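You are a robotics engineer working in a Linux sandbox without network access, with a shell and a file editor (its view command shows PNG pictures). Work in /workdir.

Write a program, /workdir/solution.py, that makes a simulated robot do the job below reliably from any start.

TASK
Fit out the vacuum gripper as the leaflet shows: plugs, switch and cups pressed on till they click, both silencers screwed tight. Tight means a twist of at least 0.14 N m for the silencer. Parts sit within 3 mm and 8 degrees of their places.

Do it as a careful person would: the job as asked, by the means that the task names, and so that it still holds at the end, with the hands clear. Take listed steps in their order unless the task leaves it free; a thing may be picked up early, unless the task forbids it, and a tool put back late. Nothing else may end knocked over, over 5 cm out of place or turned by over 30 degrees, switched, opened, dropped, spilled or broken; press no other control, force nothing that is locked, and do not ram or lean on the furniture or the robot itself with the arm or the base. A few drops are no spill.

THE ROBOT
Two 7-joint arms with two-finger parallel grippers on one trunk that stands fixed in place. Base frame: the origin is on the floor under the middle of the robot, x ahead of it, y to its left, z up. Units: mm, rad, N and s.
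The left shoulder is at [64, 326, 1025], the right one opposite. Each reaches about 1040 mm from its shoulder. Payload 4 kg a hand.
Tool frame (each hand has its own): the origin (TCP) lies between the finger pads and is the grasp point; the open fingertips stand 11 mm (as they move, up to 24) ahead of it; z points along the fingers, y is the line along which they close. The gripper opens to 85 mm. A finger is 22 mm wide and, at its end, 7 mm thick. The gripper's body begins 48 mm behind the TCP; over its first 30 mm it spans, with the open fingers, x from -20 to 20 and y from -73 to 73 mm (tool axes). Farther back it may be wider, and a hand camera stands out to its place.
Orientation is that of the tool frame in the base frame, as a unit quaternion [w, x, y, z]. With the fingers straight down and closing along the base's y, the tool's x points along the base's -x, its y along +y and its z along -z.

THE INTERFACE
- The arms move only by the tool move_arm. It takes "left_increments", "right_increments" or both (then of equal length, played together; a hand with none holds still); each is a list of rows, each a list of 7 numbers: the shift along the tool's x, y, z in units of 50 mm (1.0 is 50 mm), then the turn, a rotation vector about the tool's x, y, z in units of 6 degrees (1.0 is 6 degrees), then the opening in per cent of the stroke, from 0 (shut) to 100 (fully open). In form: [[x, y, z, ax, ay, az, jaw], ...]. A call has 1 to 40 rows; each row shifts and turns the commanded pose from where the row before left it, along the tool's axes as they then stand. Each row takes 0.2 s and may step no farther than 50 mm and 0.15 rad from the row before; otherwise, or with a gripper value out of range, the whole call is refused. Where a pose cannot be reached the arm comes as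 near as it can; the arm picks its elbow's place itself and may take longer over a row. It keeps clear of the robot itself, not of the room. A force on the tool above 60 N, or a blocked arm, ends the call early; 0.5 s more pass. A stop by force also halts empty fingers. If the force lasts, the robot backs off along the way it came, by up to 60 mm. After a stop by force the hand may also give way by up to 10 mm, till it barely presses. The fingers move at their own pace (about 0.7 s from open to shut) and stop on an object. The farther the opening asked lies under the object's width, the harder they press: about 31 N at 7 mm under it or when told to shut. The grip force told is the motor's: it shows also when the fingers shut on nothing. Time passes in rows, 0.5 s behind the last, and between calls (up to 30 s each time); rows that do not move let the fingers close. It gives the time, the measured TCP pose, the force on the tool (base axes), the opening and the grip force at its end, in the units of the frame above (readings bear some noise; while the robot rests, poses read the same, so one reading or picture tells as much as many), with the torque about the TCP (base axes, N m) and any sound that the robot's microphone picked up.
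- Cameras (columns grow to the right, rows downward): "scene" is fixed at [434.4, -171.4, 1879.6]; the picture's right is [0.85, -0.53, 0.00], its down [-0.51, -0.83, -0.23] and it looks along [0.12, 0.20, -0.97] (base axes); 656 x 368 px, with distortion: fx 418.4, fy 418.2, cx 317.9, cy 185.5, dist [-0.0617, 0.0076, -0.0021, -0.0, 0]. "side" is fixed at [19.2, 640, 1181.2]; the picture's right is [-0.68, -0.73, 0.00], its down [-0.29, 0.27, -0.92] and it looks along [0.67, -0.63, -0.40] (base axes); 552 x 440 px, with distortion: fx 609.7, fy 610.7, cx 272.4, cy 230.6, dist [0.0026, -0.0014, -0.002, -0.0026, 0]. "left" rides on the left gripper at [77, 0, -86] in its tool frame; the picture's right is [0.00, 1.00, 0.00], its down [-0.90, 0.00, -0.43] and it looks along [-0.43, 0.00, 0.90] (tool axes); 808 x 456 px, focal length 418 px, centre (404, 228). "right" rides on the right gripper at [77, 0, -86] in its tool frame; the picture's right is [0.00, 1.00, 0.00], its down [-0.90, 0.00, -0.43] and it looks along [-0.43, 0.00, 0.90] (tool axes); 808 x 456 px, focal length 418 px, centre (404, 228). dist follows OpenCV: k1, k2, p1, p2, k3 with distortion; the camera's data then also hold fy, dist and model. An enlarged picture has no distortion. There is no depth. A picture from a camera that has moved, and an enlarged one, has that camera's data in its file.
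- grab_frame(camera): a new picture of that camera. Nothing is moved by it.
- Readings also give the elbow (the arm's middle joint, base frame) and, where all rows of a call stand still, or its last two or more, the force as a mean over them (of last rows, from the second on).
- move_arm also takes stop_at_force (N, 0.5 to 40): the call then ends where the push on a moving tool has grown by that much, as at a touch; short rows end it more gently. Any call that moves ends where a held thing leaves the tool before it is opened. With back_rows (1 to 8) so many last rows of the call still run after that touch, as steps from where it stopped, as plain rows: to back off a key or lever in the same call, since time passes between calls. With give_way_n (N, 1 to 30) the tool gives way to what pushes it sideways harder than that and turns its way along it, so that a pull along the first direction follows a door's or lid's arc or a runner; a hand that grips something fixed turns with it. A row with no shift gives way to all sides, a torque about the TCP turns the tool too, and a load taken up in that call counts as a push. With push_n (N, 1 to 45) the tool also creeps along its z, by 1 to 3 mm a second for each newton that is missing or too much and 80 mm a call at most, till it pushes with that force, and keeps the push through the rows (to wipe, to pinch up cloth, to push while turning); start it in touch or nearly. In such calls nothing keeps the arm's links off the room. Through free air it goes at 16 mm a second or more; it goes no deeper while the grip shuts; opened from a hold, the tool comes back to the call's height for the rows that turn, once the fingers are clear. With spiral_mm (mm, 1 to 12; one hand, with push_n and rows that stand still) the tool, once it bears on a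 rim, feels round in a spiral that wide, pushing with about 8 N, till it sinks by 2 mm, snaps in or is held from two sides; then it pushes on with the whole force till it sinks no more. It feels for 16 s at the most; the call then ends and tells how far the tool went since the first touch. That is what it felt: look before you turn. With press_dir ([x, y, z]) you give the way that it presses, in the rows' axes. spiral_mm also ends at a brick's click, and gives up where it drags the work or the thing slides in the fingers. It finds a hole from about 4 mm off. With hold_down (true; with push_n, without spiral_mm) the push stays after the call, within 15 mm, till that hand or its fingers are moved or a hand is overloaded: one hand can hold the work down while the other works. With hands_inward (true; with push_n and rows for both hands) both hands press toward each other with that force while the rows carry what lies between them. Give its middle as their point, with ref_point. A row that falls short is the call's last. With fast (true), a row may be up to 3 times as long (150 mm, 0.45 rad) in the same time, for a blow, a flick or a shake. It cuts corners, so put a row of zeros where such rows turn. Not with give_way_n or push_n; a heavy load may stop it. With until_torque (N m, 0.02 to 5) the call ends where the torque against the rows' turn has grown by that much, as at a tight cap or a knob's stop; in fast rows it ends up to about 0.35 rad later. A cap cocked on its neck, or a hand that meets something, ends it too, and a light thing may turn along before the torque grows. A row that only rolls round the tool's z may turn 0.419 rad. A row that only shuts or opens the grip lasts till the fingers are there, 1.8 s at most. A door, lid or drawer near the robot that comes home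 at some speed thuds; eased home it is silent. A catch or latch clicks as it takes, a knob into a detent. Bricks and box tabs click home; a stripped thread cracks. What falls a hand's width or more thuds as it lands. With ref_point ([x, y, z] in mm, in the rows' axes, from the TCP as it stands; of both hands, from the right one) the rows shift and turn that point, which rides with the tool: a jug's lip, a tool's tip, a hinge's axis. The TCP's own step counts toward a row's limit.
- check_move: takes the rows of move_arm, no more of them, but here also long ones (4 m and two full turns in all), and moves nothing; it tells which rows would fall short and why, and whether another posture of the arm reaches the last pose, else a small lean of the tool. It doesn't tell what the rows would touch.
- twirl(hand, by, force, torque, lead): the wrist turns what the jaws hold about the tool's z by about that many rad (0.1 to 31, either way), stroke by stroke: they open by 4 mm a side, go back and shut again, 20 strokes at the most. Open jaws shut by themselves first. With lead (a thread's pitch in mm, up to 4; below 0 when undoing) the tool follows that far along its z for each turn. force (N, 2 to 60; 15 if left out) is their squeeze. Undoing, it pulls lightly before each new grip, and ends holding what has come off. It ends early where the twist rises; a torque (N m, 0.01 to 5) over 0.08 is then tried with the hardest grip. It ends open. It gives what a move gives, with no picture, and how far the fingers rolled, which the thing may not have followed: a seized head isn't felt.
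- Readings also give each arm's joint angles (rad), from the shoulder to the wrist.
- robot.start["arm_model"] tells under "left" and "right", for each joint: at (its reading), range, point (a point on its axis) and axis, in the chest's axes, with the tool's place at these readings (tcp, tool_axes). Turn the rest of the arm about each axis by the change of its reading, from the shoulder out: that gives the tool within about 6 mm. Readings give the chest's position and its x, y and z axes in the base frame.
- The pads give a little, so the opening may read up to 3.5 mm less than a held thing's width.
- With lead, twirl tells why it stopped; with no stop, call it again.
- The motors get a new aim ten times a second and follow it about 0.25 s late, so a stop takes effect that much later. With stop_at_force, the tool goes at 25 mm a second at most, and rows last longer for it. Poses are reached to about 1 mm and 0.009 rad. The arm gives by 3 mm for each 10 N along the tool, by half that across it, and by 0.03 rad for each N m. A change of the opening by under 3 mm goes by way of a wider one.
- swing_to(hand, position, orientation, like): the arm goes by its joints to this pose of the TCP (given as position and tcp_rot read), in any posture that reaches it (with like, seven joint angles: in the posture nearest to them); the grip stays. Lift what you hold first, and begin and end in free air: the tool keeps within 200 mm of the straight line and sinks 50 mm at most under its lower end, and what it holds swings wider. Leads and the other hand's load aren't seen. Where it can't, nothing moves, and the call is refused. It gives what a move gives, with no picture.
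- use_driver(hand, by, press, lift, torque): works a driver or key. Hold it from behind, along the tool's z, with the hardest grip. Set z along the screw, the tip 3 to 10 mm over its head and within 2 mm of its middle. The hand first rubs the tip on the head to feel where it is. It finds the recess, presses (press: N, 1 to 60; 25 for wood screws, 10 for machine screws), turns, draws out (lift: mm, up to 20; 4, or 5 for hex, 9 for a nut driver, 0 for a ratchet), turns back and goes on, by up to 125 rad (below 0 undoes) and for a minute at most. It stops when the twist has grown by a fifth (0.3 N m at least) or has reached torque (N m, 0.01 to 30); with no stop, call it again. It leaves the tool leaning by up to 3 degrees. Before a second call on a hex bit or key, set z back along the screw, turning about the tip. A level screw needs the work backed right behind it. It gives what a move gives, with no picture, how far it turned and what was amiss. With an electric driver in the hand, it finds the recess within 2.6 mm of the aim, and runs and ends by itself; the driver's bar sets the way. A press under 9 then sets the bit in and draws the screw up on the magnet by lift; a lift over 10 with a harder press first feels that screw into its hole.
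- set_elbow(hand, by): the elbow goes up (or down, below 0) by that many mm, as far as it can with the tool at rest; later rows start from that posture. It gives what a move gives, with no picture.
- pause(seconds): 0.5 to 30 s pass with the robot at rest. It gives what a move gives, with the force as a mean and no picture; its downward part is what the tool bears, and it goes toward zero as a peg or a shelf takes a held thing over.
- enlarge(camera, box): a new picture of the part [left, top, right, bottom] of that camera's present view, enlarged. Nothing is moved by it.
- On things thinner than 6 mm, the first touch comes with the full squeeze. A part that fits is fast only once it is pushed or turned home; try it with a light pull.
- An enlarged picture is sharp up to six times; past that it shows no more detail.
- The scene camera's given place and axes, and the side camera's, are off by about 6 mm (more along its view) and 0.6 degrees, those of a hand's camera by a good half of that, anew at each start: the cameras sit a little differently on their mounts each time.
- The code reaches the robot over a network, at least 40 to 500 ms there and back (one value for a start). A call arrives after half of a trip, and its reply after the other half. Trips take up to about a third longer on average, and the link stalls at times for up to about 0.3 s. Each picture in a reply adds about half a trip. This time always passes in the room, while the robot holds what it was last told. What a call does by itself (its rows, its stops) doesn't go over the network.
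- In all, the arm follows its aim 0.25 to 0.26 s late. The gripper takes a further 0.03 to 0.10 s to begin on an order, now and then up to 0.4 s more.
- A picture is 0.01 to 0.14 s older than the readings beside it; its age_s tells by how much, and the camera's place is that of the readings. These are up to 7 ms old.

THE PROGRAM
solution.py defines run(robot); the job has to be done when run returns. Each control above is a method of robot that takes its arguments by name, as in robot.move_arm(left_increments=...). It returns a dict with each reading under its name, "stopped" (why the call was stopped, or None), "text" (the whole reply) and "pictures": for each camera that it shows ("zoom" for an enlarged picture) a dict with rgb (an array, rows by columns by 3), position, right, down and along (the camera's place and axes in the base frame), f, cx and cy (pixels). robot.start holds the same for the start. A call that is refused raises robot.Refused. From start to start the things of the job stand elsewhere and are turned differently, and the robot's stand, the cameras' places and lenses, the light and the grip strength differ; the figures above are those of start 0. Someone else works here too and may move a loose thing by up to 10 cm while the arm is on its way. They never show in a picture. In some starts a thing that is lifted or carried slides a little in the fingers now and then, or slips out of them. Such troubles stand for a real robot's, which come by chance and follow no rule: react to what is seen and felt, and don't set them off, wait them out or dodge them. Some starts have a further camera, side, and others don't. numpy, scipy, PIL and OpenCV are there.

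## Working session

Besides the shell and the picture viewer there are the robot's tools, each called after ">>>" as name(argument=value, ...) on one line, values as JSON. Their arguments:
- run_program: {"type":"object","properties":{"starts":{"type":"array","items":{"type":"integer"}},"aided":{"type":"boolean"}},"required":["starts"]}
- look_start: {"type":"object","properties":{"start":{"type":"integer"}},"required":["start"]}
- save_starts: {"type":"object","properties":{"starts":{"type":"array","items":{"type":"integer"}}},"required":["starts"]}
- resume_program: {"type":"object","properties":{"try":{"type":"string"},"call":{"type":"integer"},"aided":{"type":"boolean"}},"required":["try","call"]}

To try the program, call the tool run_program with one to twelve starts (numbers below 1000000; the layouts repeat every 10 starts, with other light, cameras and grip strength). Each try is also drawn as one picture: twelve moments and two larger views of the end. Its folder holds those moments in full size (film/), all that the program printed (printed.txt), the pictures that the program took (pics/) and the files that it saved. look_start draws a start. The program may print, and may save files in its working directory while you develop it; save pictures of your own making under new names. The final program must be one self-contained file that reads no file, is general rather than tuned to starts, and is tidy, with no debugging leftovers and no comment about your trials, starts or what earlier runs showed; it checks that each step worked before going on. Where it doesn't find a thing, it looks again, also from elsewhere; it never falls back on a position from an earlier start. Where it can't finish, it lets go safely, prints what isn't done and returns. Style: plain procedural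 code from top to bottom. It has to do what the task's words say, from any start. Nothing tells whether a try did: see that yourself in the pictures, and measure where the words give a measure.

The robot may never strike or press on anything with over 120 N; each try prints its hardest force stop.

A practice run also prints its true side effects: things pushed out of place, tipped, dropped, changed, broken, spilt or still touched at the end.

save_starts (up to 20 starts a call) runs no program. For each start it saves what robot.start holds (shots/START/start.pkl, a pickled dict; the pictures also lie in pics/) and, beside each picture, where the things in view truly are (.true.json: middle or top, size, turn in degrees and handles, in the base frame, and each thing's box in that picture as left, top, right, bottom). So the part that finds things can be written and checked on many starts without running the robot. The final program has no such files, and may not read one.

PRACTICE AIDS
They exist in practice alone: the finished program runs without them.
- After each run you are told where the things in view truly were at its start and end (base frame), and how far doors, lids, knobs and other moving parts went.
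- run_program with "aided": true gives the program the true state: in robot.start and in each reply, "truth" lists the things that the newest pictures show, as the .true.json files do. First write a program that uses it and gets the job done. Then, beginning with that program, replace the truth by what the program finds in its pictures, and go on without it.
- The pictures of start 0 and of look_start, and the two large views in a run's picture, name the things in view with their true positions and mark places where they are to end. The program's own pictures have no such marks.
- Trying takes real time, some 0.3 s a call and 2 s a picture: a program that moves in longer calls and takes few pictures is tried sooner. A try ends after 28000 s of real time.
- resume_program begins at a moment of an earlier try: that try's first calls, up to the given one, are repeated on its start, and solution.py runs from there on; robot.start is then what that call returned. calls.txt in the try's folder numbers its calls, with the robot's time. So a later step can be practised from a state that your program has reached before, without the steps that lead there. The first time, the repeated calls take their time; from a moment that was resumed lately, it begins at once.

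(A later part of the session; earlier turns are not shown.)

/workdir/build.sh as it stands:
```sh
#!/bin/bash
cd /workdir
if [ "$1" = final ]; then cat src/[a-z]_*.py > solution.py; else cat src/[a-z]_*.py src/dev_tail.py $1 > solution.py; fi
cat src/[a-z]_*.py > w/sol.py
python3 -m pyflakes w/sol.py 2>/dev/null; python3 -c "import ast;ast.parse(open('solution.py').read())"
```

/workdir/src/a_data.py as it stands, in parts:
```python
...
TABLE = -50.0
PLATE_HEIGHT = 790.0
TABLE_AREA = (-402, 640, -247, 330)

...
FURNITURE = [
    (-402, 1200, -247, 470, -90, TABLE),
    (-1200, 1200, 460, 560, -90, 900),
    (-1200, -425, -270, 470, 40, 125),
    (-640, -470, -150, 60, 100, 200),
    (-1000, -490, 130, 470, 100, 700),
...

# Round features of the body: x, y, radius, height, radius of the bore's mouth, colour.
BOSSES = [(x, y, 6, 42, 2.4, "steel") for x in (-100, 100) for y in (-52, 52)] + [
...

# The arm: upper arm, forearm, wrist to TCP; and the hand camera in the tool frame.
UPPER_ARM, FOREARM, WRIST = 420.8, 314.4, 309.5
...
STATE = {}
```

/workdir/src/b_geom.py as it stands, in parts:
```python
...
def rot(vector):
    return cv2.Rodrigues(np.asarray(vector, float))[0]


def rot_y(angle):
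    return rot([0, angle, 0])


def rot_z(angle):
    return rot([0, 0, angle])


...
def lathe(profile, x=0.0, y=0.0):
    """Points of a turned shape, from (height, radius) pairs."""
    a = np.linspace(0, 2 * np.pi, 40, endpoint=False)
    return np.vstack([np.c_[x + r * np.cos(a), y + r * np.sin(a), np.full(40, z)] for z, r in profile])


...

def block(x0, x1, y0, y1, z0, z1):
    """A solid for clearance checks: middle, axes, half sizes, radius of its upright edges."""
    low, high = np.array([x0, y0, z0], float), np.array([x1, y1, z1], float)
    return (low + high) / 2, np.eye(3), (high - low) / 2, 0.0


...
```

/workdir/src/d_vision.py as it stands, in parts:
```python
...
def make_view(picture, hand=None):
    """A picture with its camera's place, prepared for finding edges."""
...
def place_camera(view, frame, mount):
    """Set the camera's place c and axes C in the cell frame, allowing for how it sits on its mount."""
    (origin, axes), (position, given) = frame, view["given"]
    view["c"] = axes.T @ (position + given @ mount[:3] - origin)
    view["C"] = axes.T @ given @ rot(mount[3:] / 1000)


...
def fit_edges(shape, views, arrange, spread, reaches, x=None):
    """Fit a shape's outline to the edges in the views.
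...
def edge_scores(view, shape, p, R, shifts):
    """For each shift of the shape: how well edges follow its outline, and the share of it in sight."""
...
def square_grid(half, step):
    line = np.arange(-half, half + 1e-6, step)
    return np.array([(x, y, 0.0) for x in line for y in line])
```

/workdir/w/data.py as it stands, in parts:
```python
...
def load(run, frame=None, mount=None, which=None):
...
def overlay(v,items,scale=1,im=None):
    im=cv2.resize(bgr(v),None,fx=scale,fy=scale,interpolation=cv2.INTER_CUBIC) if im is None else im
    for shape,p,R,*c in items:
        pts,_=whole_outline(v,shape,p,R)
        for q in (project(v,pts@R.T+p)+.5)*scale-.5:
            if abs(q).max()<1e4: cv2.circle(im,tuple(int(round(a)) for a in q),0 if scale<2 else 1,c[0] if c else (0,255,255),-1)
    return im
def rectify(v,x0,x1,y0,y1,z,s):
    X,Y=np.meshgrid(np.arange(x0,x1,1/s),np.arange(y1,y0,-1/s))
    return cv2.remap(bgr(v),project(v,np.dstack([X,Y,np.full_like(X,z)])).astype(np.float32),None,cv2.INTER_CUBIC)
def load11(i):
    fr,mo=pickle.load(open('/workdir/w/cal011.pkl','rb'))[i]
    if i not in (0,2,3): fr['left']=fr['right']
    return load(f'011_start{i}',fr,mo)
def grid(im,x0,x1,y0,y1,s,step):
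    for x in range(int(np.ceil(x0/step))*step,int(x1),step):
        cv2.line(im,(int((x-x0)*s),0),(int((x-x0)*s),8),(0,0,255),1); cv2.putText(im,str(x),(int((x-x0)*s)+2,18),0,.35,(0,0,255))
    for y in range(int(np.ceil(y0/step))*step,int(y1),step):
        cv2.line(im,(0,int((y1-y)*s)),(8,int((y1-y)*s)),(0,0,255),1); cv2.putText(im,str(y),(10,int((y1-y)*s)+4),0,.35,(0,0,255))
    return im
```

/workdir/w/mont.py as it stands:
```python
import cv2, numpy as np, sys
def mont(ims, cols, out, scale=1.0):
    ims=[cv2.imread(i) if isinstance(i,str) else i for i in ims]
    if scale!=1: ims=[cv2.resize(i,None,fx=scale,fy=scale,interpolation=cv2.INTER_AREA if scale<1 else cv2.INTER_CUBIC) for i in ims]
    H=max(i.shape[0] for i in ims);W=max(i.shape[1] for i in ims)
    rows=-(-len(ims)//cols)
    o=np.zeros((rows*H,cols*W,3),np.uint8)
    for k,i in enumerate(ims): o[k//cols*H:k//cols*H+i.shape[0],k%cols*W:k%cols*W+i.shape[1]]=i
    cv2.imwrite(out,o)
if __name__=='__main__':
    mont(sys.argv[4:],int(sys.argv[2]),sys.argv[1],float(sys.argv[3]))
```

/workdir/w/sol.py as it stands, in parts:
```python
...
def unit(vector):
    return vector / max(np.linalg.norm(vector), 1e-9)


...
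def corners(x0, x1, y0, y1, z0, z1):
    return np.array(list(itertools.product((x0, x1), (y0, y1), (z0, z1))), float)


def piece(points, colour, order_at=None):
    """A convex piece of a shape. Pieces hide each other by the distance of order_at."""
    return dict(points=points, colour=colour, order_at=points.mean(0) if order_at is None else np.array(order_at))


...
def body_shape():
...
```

View /workdir/w/a.png

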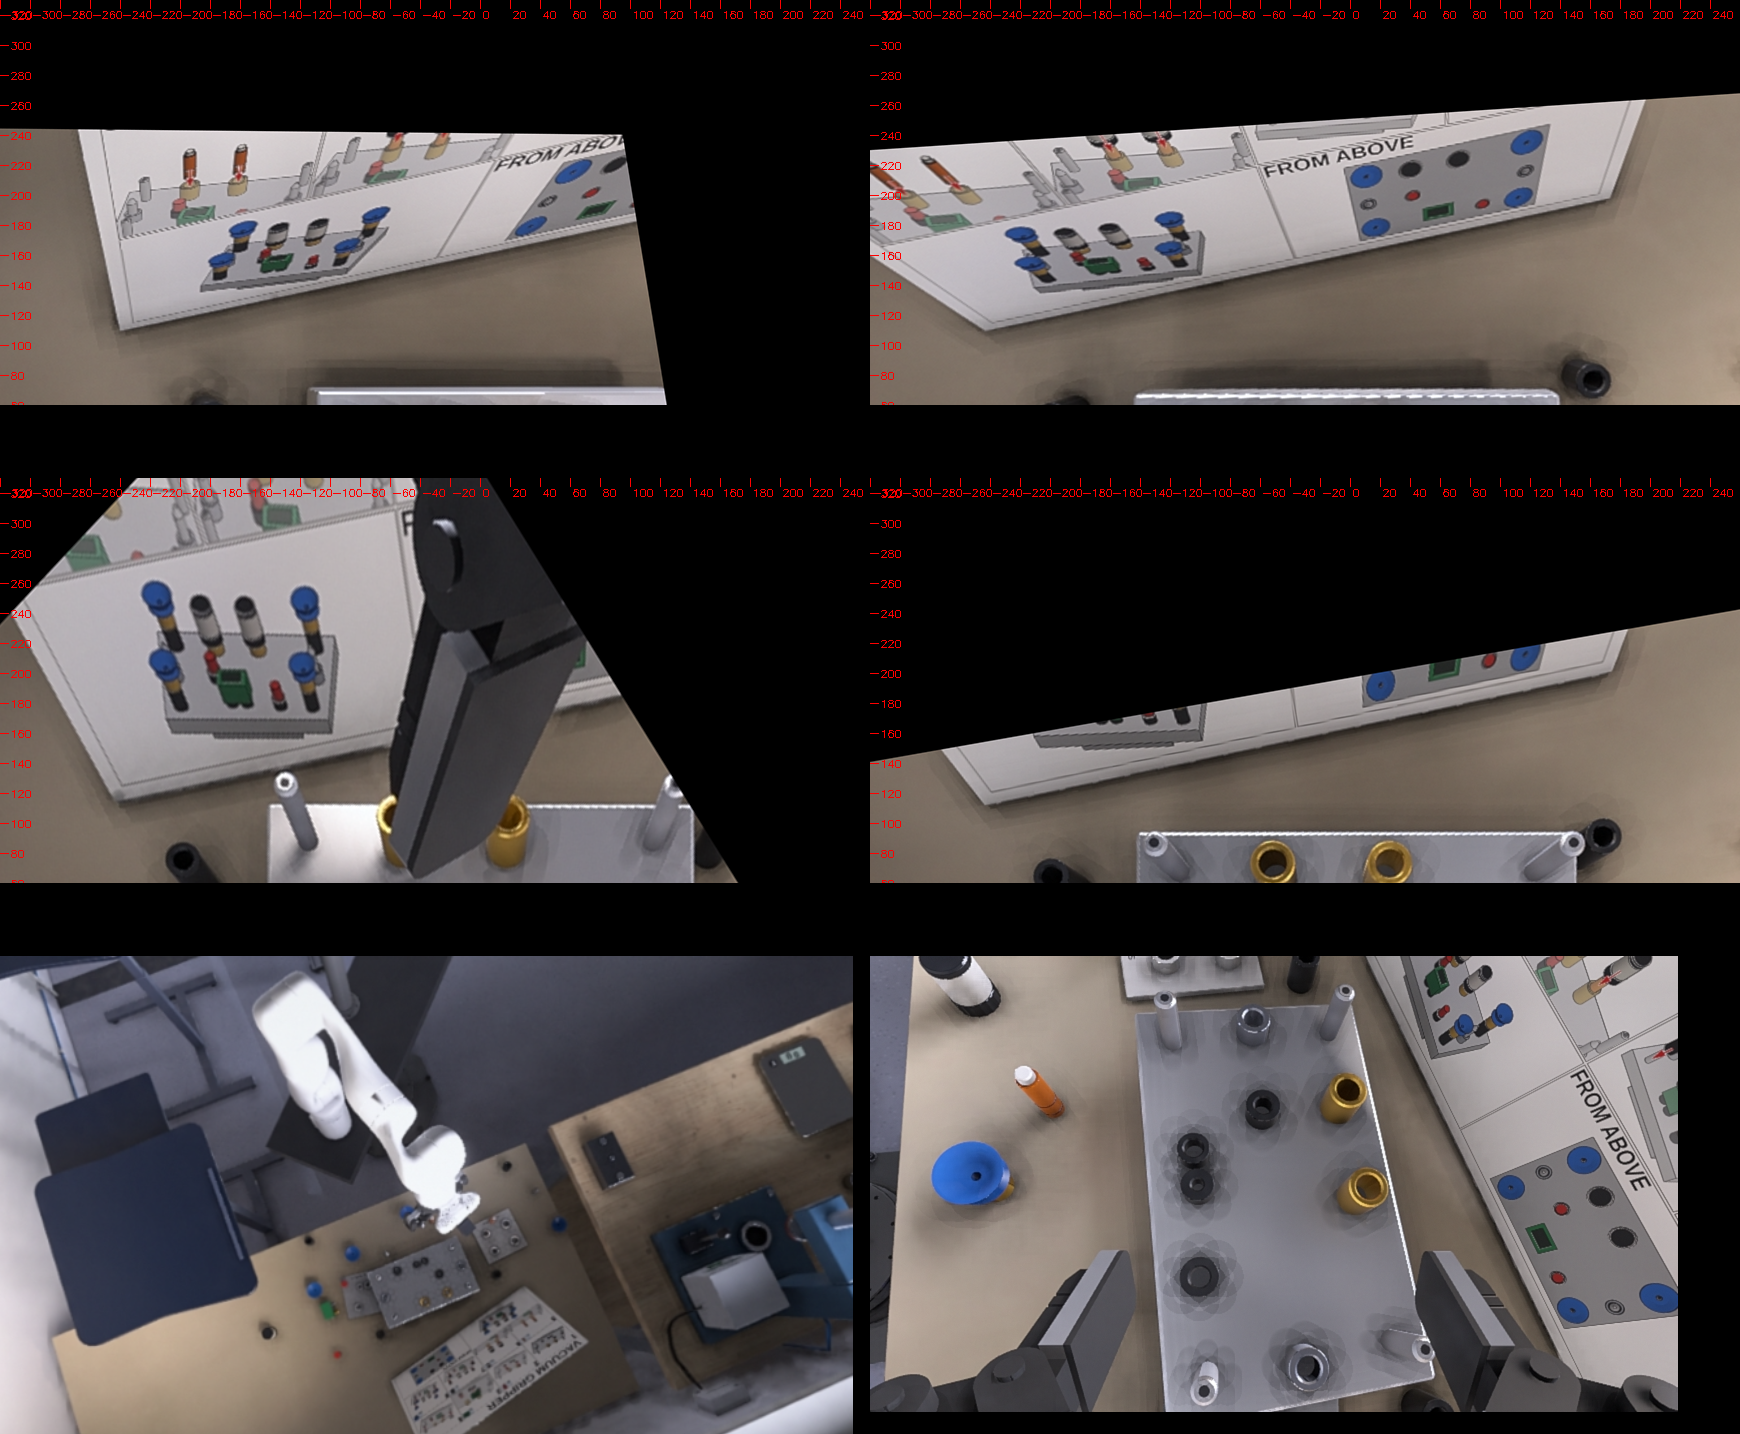

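```bash
cd /workdir/w && cat >> data.py <<'E'
def ray(v,px): return unit(v['C']@np.r_[(np.array(px)-v['centre'])/v['f'],1])
def tri(lines):
    A=sum(np.eye(3)-np.outer(d,d) for c,d in lines); b=sum((np.eye(3)-np.outer(d,d))@c for c,d in lines)
    P=np.linalg.solve(A,b); return P,max(np.linalg.norm(np.cross(P-c,d)) for c,d in lines)
E
cat > t3.py <<'E'
from data import *
d,vs=load11(8); S=vs[-6:]
def T(*obs): return tri([(v['c'],unit(np.r_[xy,-50]-v['c'])) for v,xy in obs])
a=T((S[1],(-240,110.5)),(S[2],(-242,110.5)),(S[5],(-239,115)),(vs[1],(-242,113)));print(a)
b=T((S[2],(173,198)),(vs[1],(175,202)));print(b)
c=T((S[1],(62,216)),(S[2],(11,213)));print(c)
e=T((S[1],(-158,176)),(S[2],(-220,174)),(S[5],(-216,252)));print(e)
f=T((S[1],(-240,171)),(S[2],(-306,169)),(S[5],(-296,258)));print(f)
P=np.array([a[0],b[0],c[0],e[0],f[0]]); n=np.linalg.svd(P-P.mean(0))[2][2]; print(n,np.degrees(np.arcsin(n[2])))
u=unit(b[0]-a[0]); w=np.cross(n,u); w*=np.sign(w[2])
for px in ((531/1.3,(1286-956)/1.3),(588/1.3,(1341-956)/1.3),(391/1.3,(1383-956)/1.3)):
    r=ray(vs[0],px); X=vs[0]['c']+r*((P.mean(0)-vs[0]['c'])@n)/(r@n); print(X,(X-a[0])@u,(X-a[0])@w)
st=pickle.load(open('/workdir/shots/0/start.pkl','rb'))
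d,vs=load11(0)
sv=make_view(st['pictures']['side']); place_camera(sv,STATE['frame']['right'],np.zeros(6))
ims=[]
for v in (sv,vs[0]):
    im=overlay(v,[([piece(corners(*f),'')],np.zeros(3),np.eye(3)) for f in FURNITURE[2:]]+[(body_shape(),np.zeros(3),np.eye(3))],2); ims.append(im)
mont(ims,1,'/workdir/w/a.png')
E
python3 t3.py
```

```text
(array([-238.7 ,  111.06,  -45.79]), np.float64(2.2654111299731983))
(array([170.35, 196.65, -42.72]), np.float64(0.18445765329622926))
(array([ 12.36, 198.94,  14.61]), np.float64(0.11115357561391803))
(array([-173.78,  164.39,   27.09]), np.float64(1.1588094613357587))
(array([-237.1 ,  160.57,   33.18]), np.float64(4.2323870256189355))
[ 0.17 -0.85  0.5 ] 30.212510320209397
[-274.72  112.78  -30.33] -34.78268603969684 18.14381191243541
[-291.6   252.5   210.55] -20.922729445833326 296.7778992893165
[150.79 198.95 -31.96] 399.3267939190502 12.567461613807655
```

View /workdir/w/a.png

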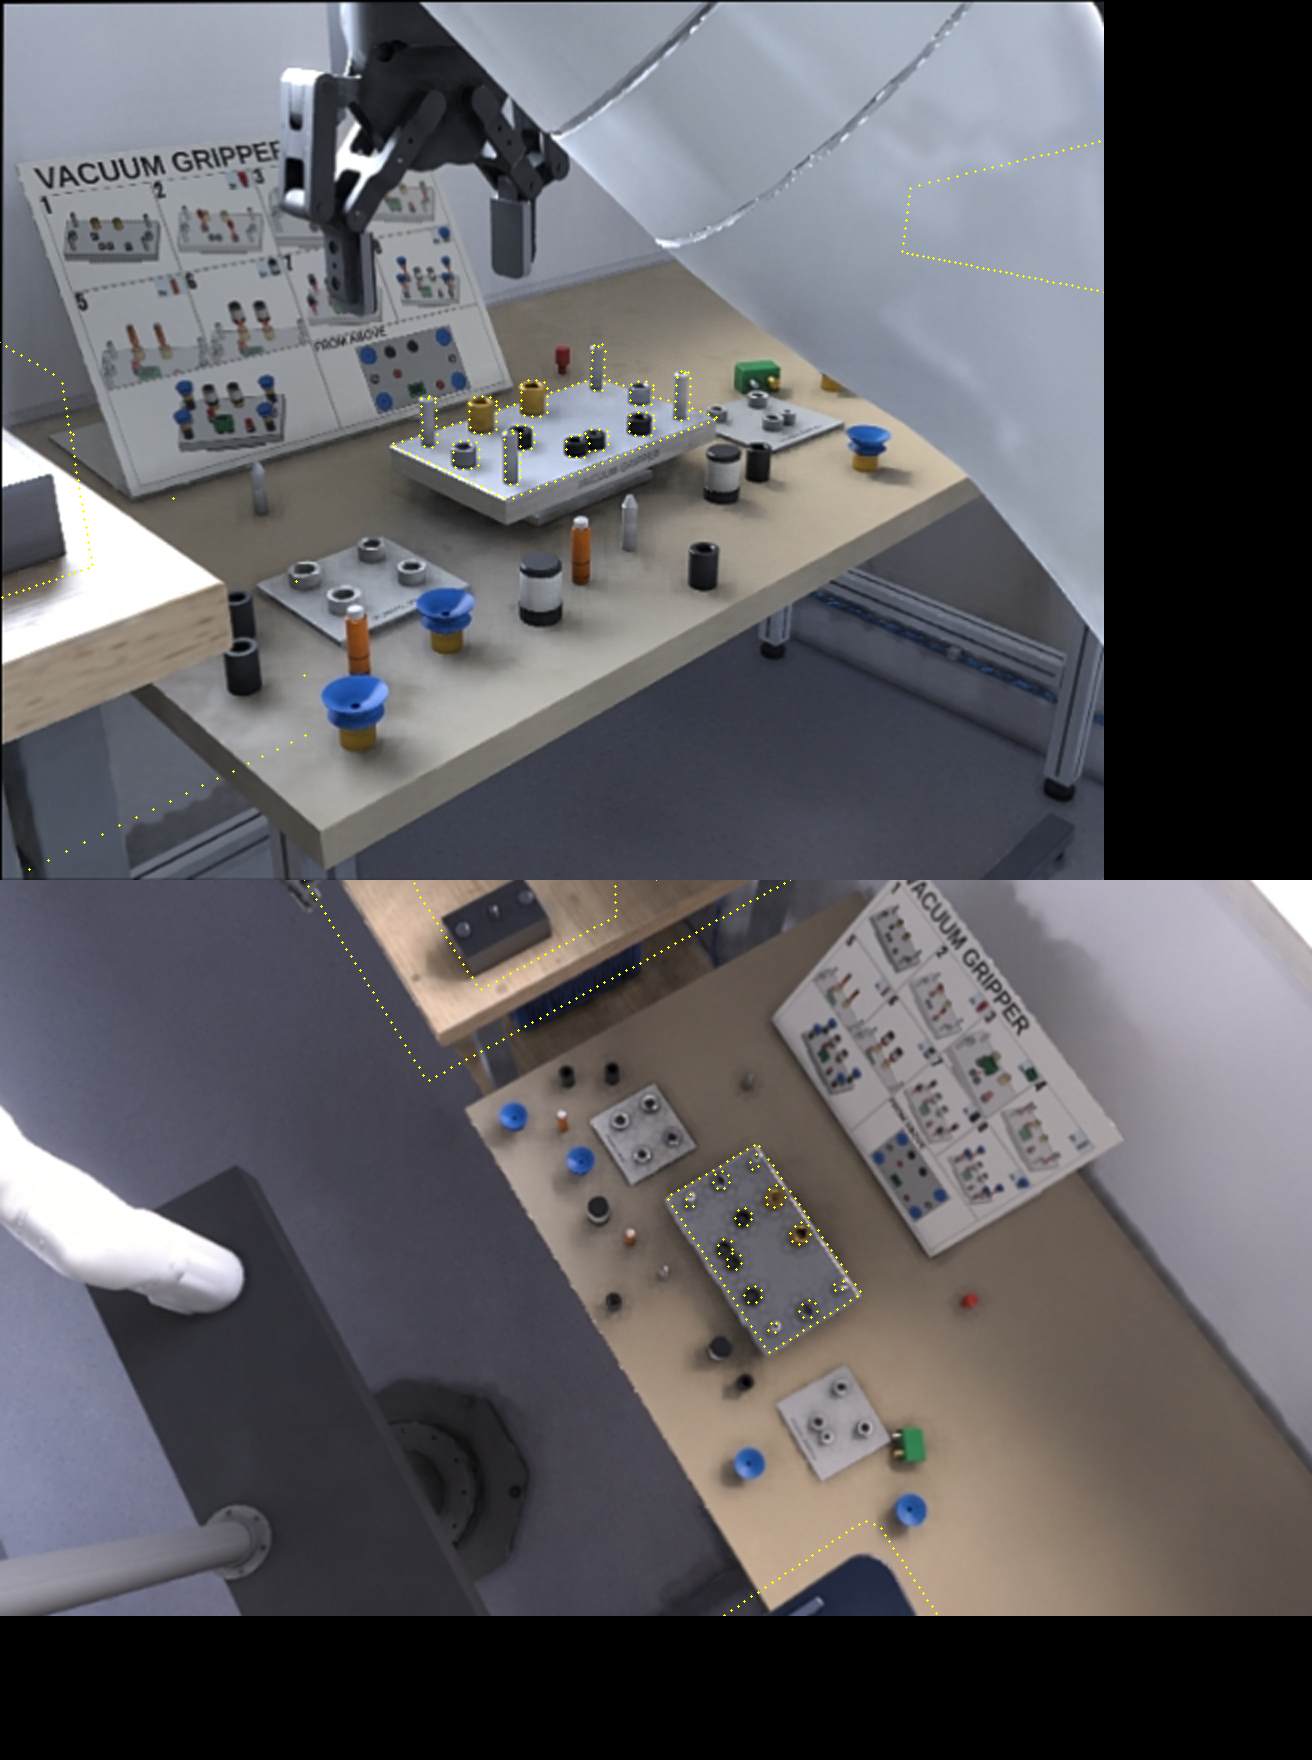

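```bash
cd /workdir/w && cat > t3.py <<'E'
from data import *
st=pickle.load(open('/workdir/shots/0/start.pkl','rb'))
d,v0=load11(0)
sv=make_view(st['pictures']['side']); place_camera(sv,STATE['frame']['right'],np.zeros(6))
d,v1=load11(1); d,v5=load11(5); d,v8=load11(8); d,v3=load11(3); d,v4=load11(4); d,v6=load11(6); d,v2=load11(2)
def T(*obs): return tri([(v['c'],ray(v,px)) for v,px in obs])
print('bench top corner',T((sv,(111,292)),(v0[0],(220,76)),(v0[-6],(75,375)),(v1[-6],(677,38)),(v5[-6],(656,30))))
print('bench low corner',T((sv,(116,323)),(v0[-6],(115,362)),(v1[-6],(716,21)),(v5[-6],(697,11))))
print('table corner',T((sv,(160,416)),(v1[-6],(545,66)),(v5[-6],(531,61)),(v8[-6],(274,393)),(v2[-6],(284,411))))
ims=[]
for z in (120,160,200):
    ims.append(np.hstack([grid(rectify(v,300,560,-300,-60,z,1.5),300,560,-300,-60,1.5,20) for v in (v0[-2],v1[-2],v4[-2],v8[0])]))
mont(ims,1,'/workdir/w/a.png')
print([v['c'] for v in (v0[-2],v1[-2],v4[-2],v8[0])])
E
python3 t3.py
```

```text
bench top corner (array([-430.89, -222.75,  101.54]), np.float64(10.399019850687676))
bench low corner (array([-445.03, -230.48,   82.11]), np.float64(13.463992522874758))
table corner (array([-404.45, -238.39,  -51.43]), np.float64(1.4448006244492313))
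[array([ 261.04, -152.01,  341.41]), array([ 264.1 , -141.74,  335.18]), array([ 260.38, -148.05,  339.64]), array([  24.39,   34.31, 1477.58])]
```

View /workdir/w/a.png

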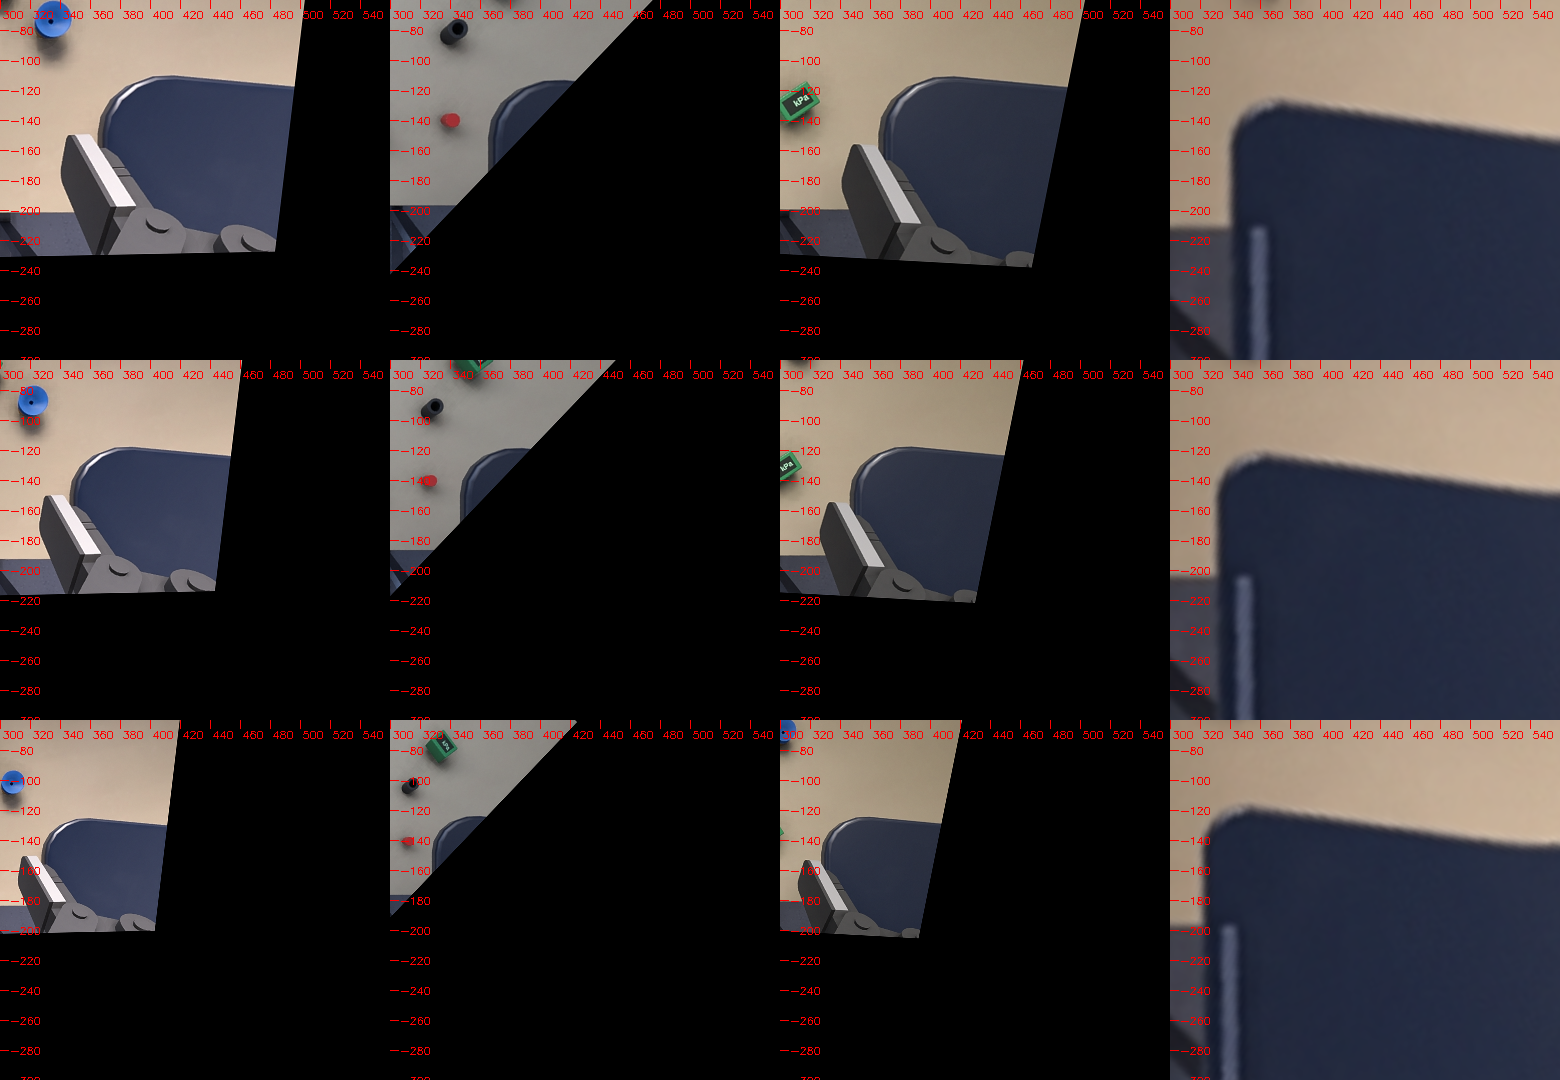

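```bash
cd /workdir/w && cat > t3.py <<'E'
from data import *
ims=[];ims2=[]
for i in range(10):
    d,v=load11(i)
    ims.append(grid(rectify(v[-6],-560,-380,-290,-20,100,1.0),-560,-380,-290,-20,1.0,40))
    ims2.append(grid(rectify(v[-5],-560,-380,-90,180,100,1.0),-560,-380,-90,180,1.0,40))
    print(i,v[-6]['c'],v[-5]['c'])
ims3=[]
for i in range(10):
    d,v=load11(i)
    ims3.append(grid(rectify(v[-2],300,480,-300,-30,160,1.0),300,480,-300,-30,1.0,40))
mont(ims2+ims+ims3,10,'/workdir/w/a.png')
E
python3 t3.py
```

```text
0 [-259.96 -171.75  336.01] [-242.11  105.8   337.27]
1 [-254.41 -174.83  334.83] [-246.48  102.06  334.84]
2 [-261.41 -167.07  341.39] [-236.66  112.79  341.48]
3 [-262.02 -168.01  341.04] [-249.51   72.34  341.27]
4 [-259.93 -171.95  339.81] [-214.98   77.35  339.8 ]
5 [-264.44 -168.74  337.39] [-239.39  113.24  337.2 ]
6 [-256.51 -174.05  345.5 ] [-239.5   108.35  346.14]
7 [-258.12 -165.77  341.8 ] [-244.37  112.6   342.04]
8 [-263.28 -170.09  344.9 ] [-241.56  111.02  345.05]
9 [-261.48 -166.79  340.65] [-241.53  112.02  339.54]
```

View /workdir/w/a.png

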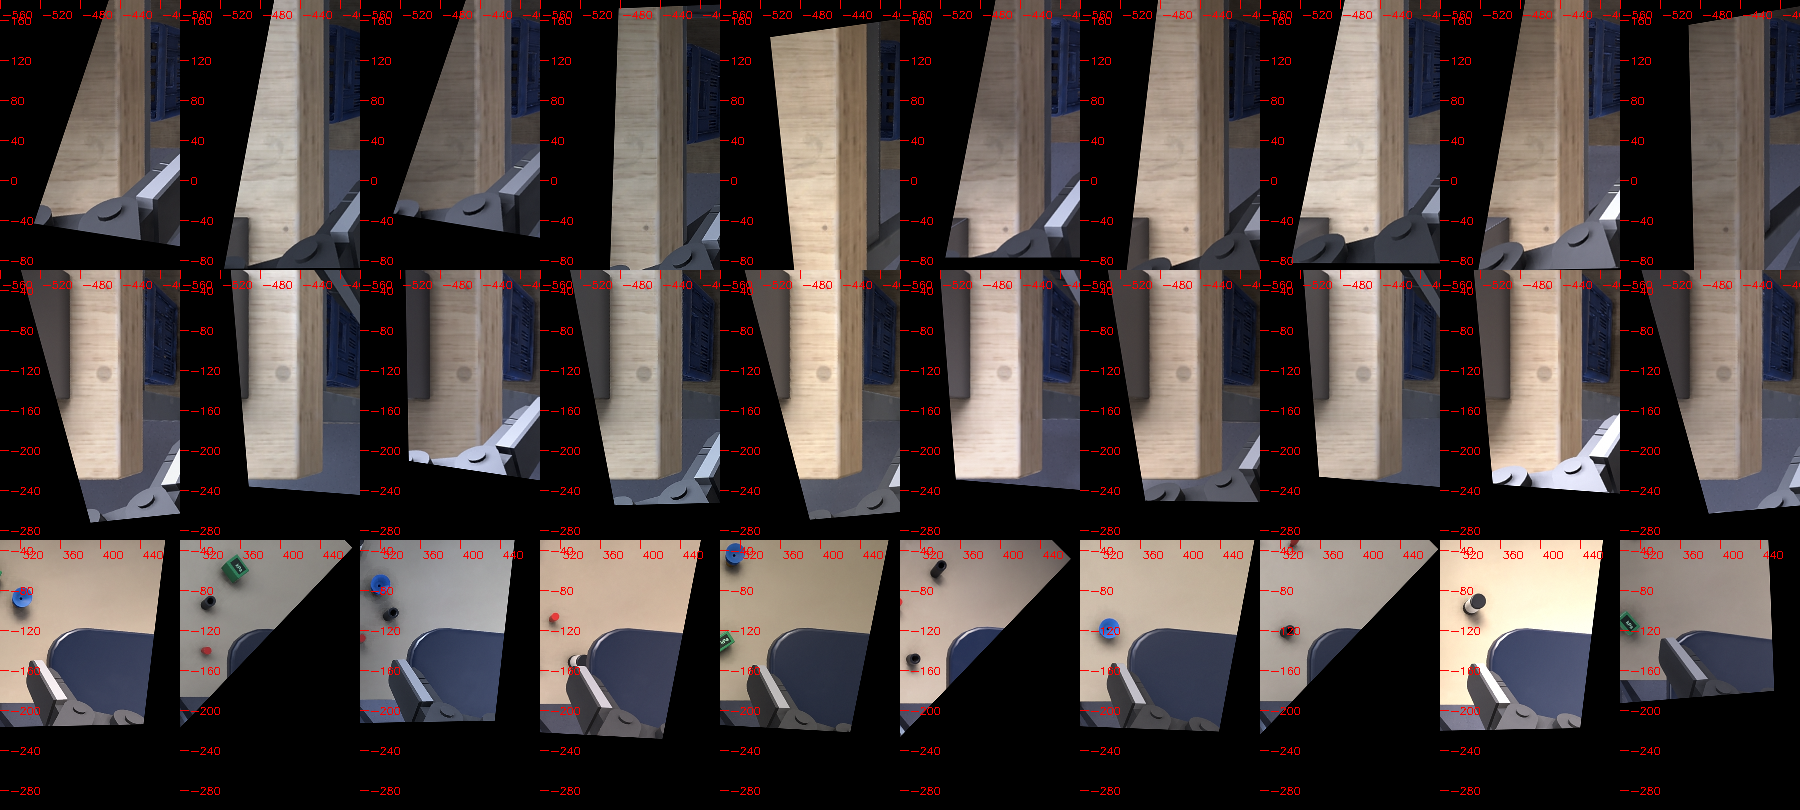

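```bash
cd /workdir/w && cat > t3.py <<'E'
from data import *
d,v0=load11(0); d,v9=load11(9); d,v7=load11(7)
V=[v0[-2],v9[-2],v7[-2],v9[0],v0[0]]
print([v['c'] for v in V])
# scene views aligned on the body
for v in V[3:]:
    c0=v['c'].copy()
    def arrange(x):
        v['c']=c0+np.r_[x,0]; return np.zeros(3),np.eye(3)
    sh=square_grid(30,1.5); sc=edge_scores(v,body_shape(),np.zeros(3),np.eye(3),sh)[0]; v['c']=c0-sh[sc.argmax()]; print(sh[sc.argmax()])
ims=[]
for z in (130,160,190):
    ims+= [grid(rectify(v,300,480,-230,-80,z,2),300,480,-230,-80,2,20) for v in V]
mont(ims,5,'/workdir/w/a.png')
E
python3 t3.py; ls ../runs/005_start0 ../runs/007_start7 ../runs/005_start0/pics ../runs/007_start7/pics | grep -v json | tr '\n' ' '
```

```text
[array([ 261.04, -152.01,  341.41]), array([ 265.32, -109.44,  340.48]), array([ 259.34, -148.25,  342.02]), array([-190.01, -358.71, 1037.81]), array([ 136.51, -285.82, 1090.37])]
[ 3. -3.  0.]
[ 0. -6.  0.]
../runs/005_start0: calls.txt film film.png log.pkl pics printed.txt solution.py  ../runs/005_start0/pics: 000_left.png 000_right.png 000_scene.png 000_side.png 002_right.png 005_right.png 007_left.png 010_left.png 014_right.png 015_zoom.png 016_zoom.png 018_right.png 019_zoom.png 020_zoom.png 023_right.png 024_zoom.png 025_zoom.png 027_right.png 028_zoom.png 029_zoom.png 032_right.png 033_zoom.png 035_right.png 036_zoom.png 038_right.png 040_zoom.png  ../runs/007_start7: calls.txt film film.png log.pkl pics printed.txt solution.py  ../runs/007_start7/pics: 000_left.png 000_right.png 000_scene.png 000_side.png 006_zoom.png 009_zoom.png 014_zoom.png 018_zoom.png 034_zoom.png 050_zoom.png 058_zoom.png 060_right.png 062_zoom.png 064_right.png 065_zoom.png 068_right.png 069_zoom.png 
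```

View /workdir/w/a.png

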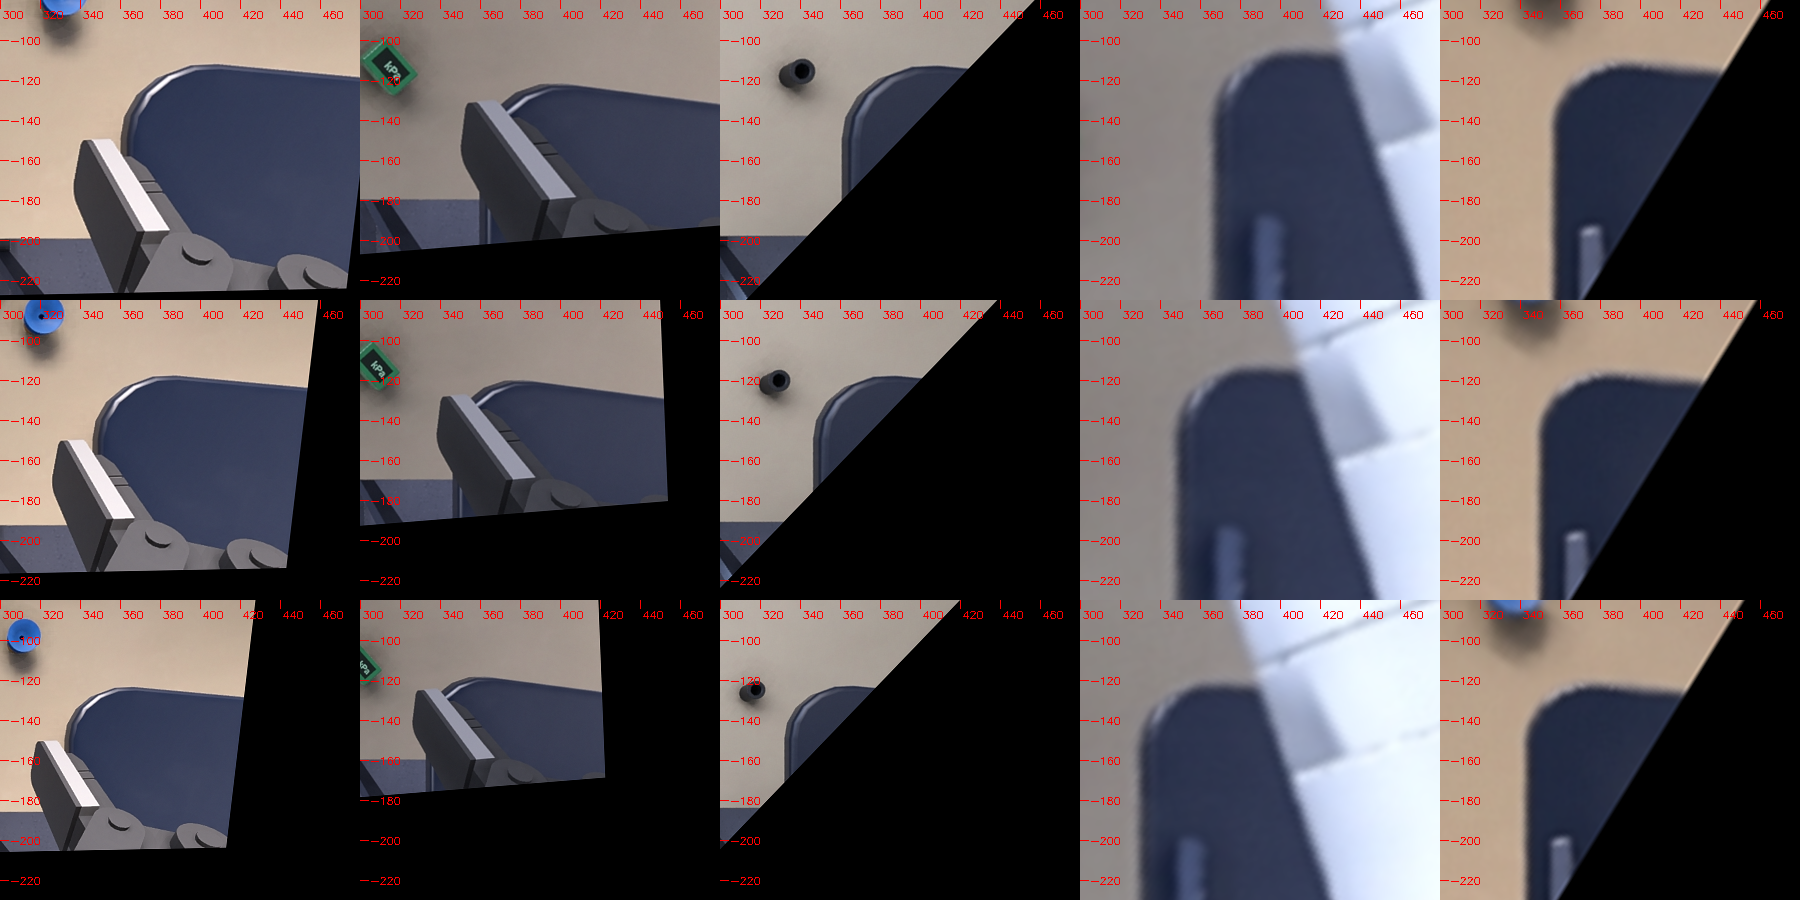

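```bash
cd /workdir/w && python3 - <<'E'
import cv2,numpy as np,glob
from mont import mont
ims=[]
for f in sorted(glob.glob('/workdir/runs/005_start0/pics/*zoom.png')+glob.glob('/workdir/runs/007_start7/pics/*zoom.png')):
    im=cv2.imread(f).astype(int); g=((im[...,1]>1.4*im[...,2])&(im[...,1]>1.2*im[...,0])&(im[...,1]>50)).mean()
    if g>0.01: print(f,g); ims.append(f)
mont(ims,3,'a.png',0.7)
E
cat ../runs/007_start7/pics/065_zoom.json | head -c 600
```

```text
/workdir/runs/005_start0/pics/033_zoom.png 0.20966866423484454
/workdir/runs/005_start0/pics/036_zoom.png 0.1400414712523884
/workdir/runs/005_start0/pics/040_zoom.png 0.19747155636616293
/workdir/runs/007_start7/pics/062_zoom.png 0.06960819437206879
/workdir/runs/007_start7/pics/065_zoom.png 0.07037085287476116
/workdir/runs/007_start7/pics/069_zoom.png 0.08083094493659893
{"position": [265.0, -588.4, 956.0], "right": [-0.8653, 0.5011, 0.0044], "down": [0.4837, 0.833, 0.2686], "along": [0.1309, 0.2345, -0.9632], "f": 1249.8, "cx": 395.0, "cy": 231.0, "age_s": 0.047}
```

View /workdir/w/a.png

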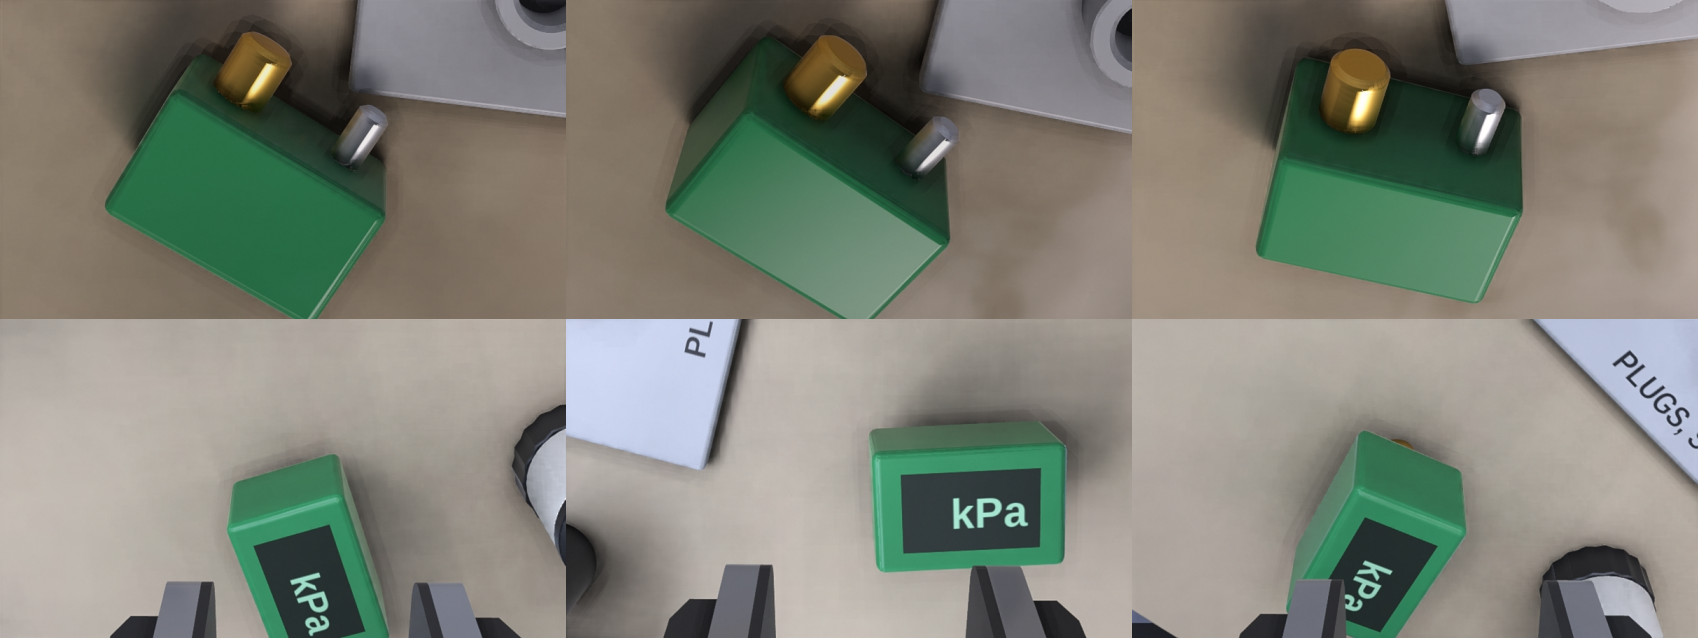

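```bash
cd /workdir && python3 - <<'E'
s=open('src/a_data.py').read()
a=s.index('TABLE_AREA'); b=s.index('# Round features')
s=s[:a]+'''TABLE_AREA = (-405, 620, -239, 330)

# The room's fixed furniture: x, y and z limits, and the radius of its upright edges.
FURNITURE = [
    (-405, 1200, -239, 470, -90, TABLE, 0),
    (-1200, 1200, 460, 560, -90, 900, 0),
    (-1200, -438, -232, 470, 50, 103, 0),
    (-640, -482, -155, -30, 100, 185, 0),
    (-1000, -490, 130, 470, 100, 700, 0),
    (342, 850, -700, -115, 140, 180, 32),
]

'''+s[b:]
a=s.index('# The arm:')
s=s[:a]+'''# The parts. Heights count from a part's foot. sections: colour and (height, radius) pairs of a turned part;
# marks: colour, height and radius of a round spot on one of its ends; grip: the heights between which the
# fingers may hold it; width: the opening at which they do.
PARTS = {
    "plug": dict(sections=[("red", (0, 4.3), (1, 5), (12, 5)), ("red", (12, 8), (29.3, 8), (30, 7.4))],
                 marks=[], grip=(13, 30), width=15.8),
    "switch": dict(grip=(15, 35), width=28),
    "pin": dict(sections=[("steel", (0, 5.3), (0.8, 6), (38, 6), (46, 1.7))], marks=[], grip=(18, 38), width=11.9),
    "cartridge": dict(sections=[("orange", (0, 6.3), (0.8, 7), (46, 7)), ("white", (46, 5), (52, 5))],
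                      marks=[], grip=(28, 46), width=14.1),
    "silencer": dict(sections=[("black", (0, 15), (12, 15)), ("white", (12, 14.2), (37.5, 14.2)),
                               ("black", (37.5, 14.3), (43, 14.3), (44, 13.4))], marks=[], grip=(20, 44), width=28.9),
    "sleeve": dict(sections=[("black", (0, 10), (0.6, 10.5), (29.4, 10.5), (30, 10))],
                   marks=[("black", 30, 6.7), ("black", 0, 6.7)], grip=(10, 30), width=21.6),
    "cup": dict(sections=[("brass", (0, 10.8), (16, 10.8)), ("blue", (16, 12.5), (20.5, 16.6), (25.5, 12.5)),
                          ("blue", (25.5, 12.5), (33.5, 19.6), (34, 19.6))], marks=[("black", 25, 2.9)], grip=(14, 34), width=37.2),
}

# The leaflet's steps in order: the part, where its foot belongs, and the height at which it meets its seat.
STEPS = (
    [("plug", (50, -50, 2), 14), ("plug", (-45, -2, 2), 14), ("switch", (-12, -46, 0), 12)]
    + [("pin", (x, 0, 0), 16) for x in (-104, 104)]
    + [("cartridge", (x, 48, 0), 26) for x in (-45, 15)]
    + [("silencer", (x, 48, 16), 26) for x in (-45, 15)]
    + [("sleeve", (x, y, 0), 42) for y in (52, -52) for x in (-100, 100)]
    + [("cup", (x, y, 30), 42) for y in (52, -52) for x in (-100, 100)]
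)

# The two loose storage plates: x, y and radius of their collars.
NESTS = {
    "left nest": [(-30, 29, 12), (-30, -21, 12), (30, 29, 11), (30, -21, 11)],
    "right nest": [(-30, 29, 10), (30, 29, 10), (-11, -21, 10), (11, -21, 8)],
}
NEST_TOP = TABLE + 6

'''+s[a:]
open('src/a_data.py','w').write(s)
s=open('src/b_geom.py').read()
s=s.replace('''def block(x0, x1, y0, y1, z0, z1):
    """A solid for clearance checks: middle, axes, half sizes, radius of its upright edges."""
    low, high = np.array([x0, y0, z0], float), np.array([x1, y1, z1], float)
    return (low + high) / 2, np.eye(3), (high - low) / 2, 0.0
''','''def block(x0, x1, y0, y1, z0, z1, radius=0.0):
    """A solid for clearance checks: middle, axes, half sizes, radius of its upright edges."""
    low, high = np.array([x0, y0, z0], float), np.array([x1, y1, z1], float)
    return (low + high) / 2, np.eye(3), (high - low) / 2 - [radius, radius, 0], radius
''')
s=s.replace('''def rot_y(angle):''','''def rot_x(angle):
    return rot([angle, 0, 0])


def rot_y(angle):''')
open('src/b_geom.py','w').write(s)
E
cat > w/t3.py <<'E'
from data import *
import json
def fileview(run,name,i):
    fr,mo=pickle.load(open('/workdir/w/cal011.pkl','rb'))[i]
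    j=json.load(open(f'/workdir/runs/{run}/pics/{name}.json')); j['rgb']=cv2.imread(f'/workdir/runs/{run}/pics/{name}.png')[...,::-1].copy()
    v=make_view(j); place_camera(v,fr['right'],mo['right']); return v
def sw(a,b,h,L,r1,r2,da,db,e=1.5):
    k=np.array([(x,y,z) for x in(-1,0,1) for y in(-1,0,1) for z in(-1,0,1) if (x,y,z)!=(0,0,0)],float); k/=np.linalg.norm(k,axis=1)[:,None]
    box=(corners(-a+e,a-e,-b+e,b-e,L+e,L+h-e)[:,None]+e*k).reshape(-1,3)
    return [piece(box,'green',(0,0,L+6)),piece(lathe([(0,r1-.7),(.7,r1),(L,r1)],-11),'brass',(-.1,0,L-6)),piece(lathe([(0,r2-.7),(.7,r2),(L,r2)],11),'steel',(.1,0,L-6)),
      piece(corners(-da,da,-db,db,L+h,L+h),'black',(0,0,L+6.1))]
A=[fileview('005_start0',n+'_zoom',0) for n in('033','036','040')]
B=[fileview('007_start7',n+'_zoom',7) for n in('062','065','069')]
def cent(vs):
    L=[]
    for v in vs:
        im=v['rgb'].astype(int); g=(im[...,1]>1.3*im[...,0])&(im[...,1]>1.1*im[...,2]); r,c=np.nonzero(g); L.append((v['c'],ray(v,(c.mean(),r.mean()))))
    return tri(L)[0]
from scipy.optimize import minimize
par=np.array([20,14,24,12,5,3,15,8.]); ims=[]; poses=[]
for vs,R0s in ((A,[rot_x(np.pi/2),rot_x(-np.pi/2)]),(B,[np.eye(3)])):
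    c=cent(vs); print(c); sh=sw(*par); best=None
    for R0 in R0s:
      for a in np.radians(np.arange(0,360,10)):
        R1=rot_z(a)@R0
        def arrange(x):
            R=rot(x[3:])@R1; return c+x[:3]-R@[0,0,24],R
        x,met=fit_edges(sh,vs,arrange,[4,4,4,.02,.02,.1],(40,20,10))
        if best is None or met>best[0]: best=(met,x,R1)
    met,x,R1=best
    x,met=fit_edges(sh,vs,arrange,[4,4,4,.02,.02,.1],(20,10,10,6,6),x); p,R=arrange(x); poses.append((p,R)); print(met,p,R[:,2],R[:,0])
    ims+=[overlay(v,[(sh,p,R)]) for v in vs]
mont(ims,3,'/workdir/w/a.png',0.75)
E
./build.sh; cd w; python3 t3.py
```

```text
[320.22  31.38 -36.77]
0.36475409836065575 [329.85  46.99 -36.93] [-0.47 -0.85  0.22] [-0.88  0.48 -0.01]
[ 193.04 -155.22  -33.89]
0.282103134479272 [ 192.72 -154.23  -50.67] [ 0.04 -0.05  1.  ] [-0.32  0.95  0.06]
```

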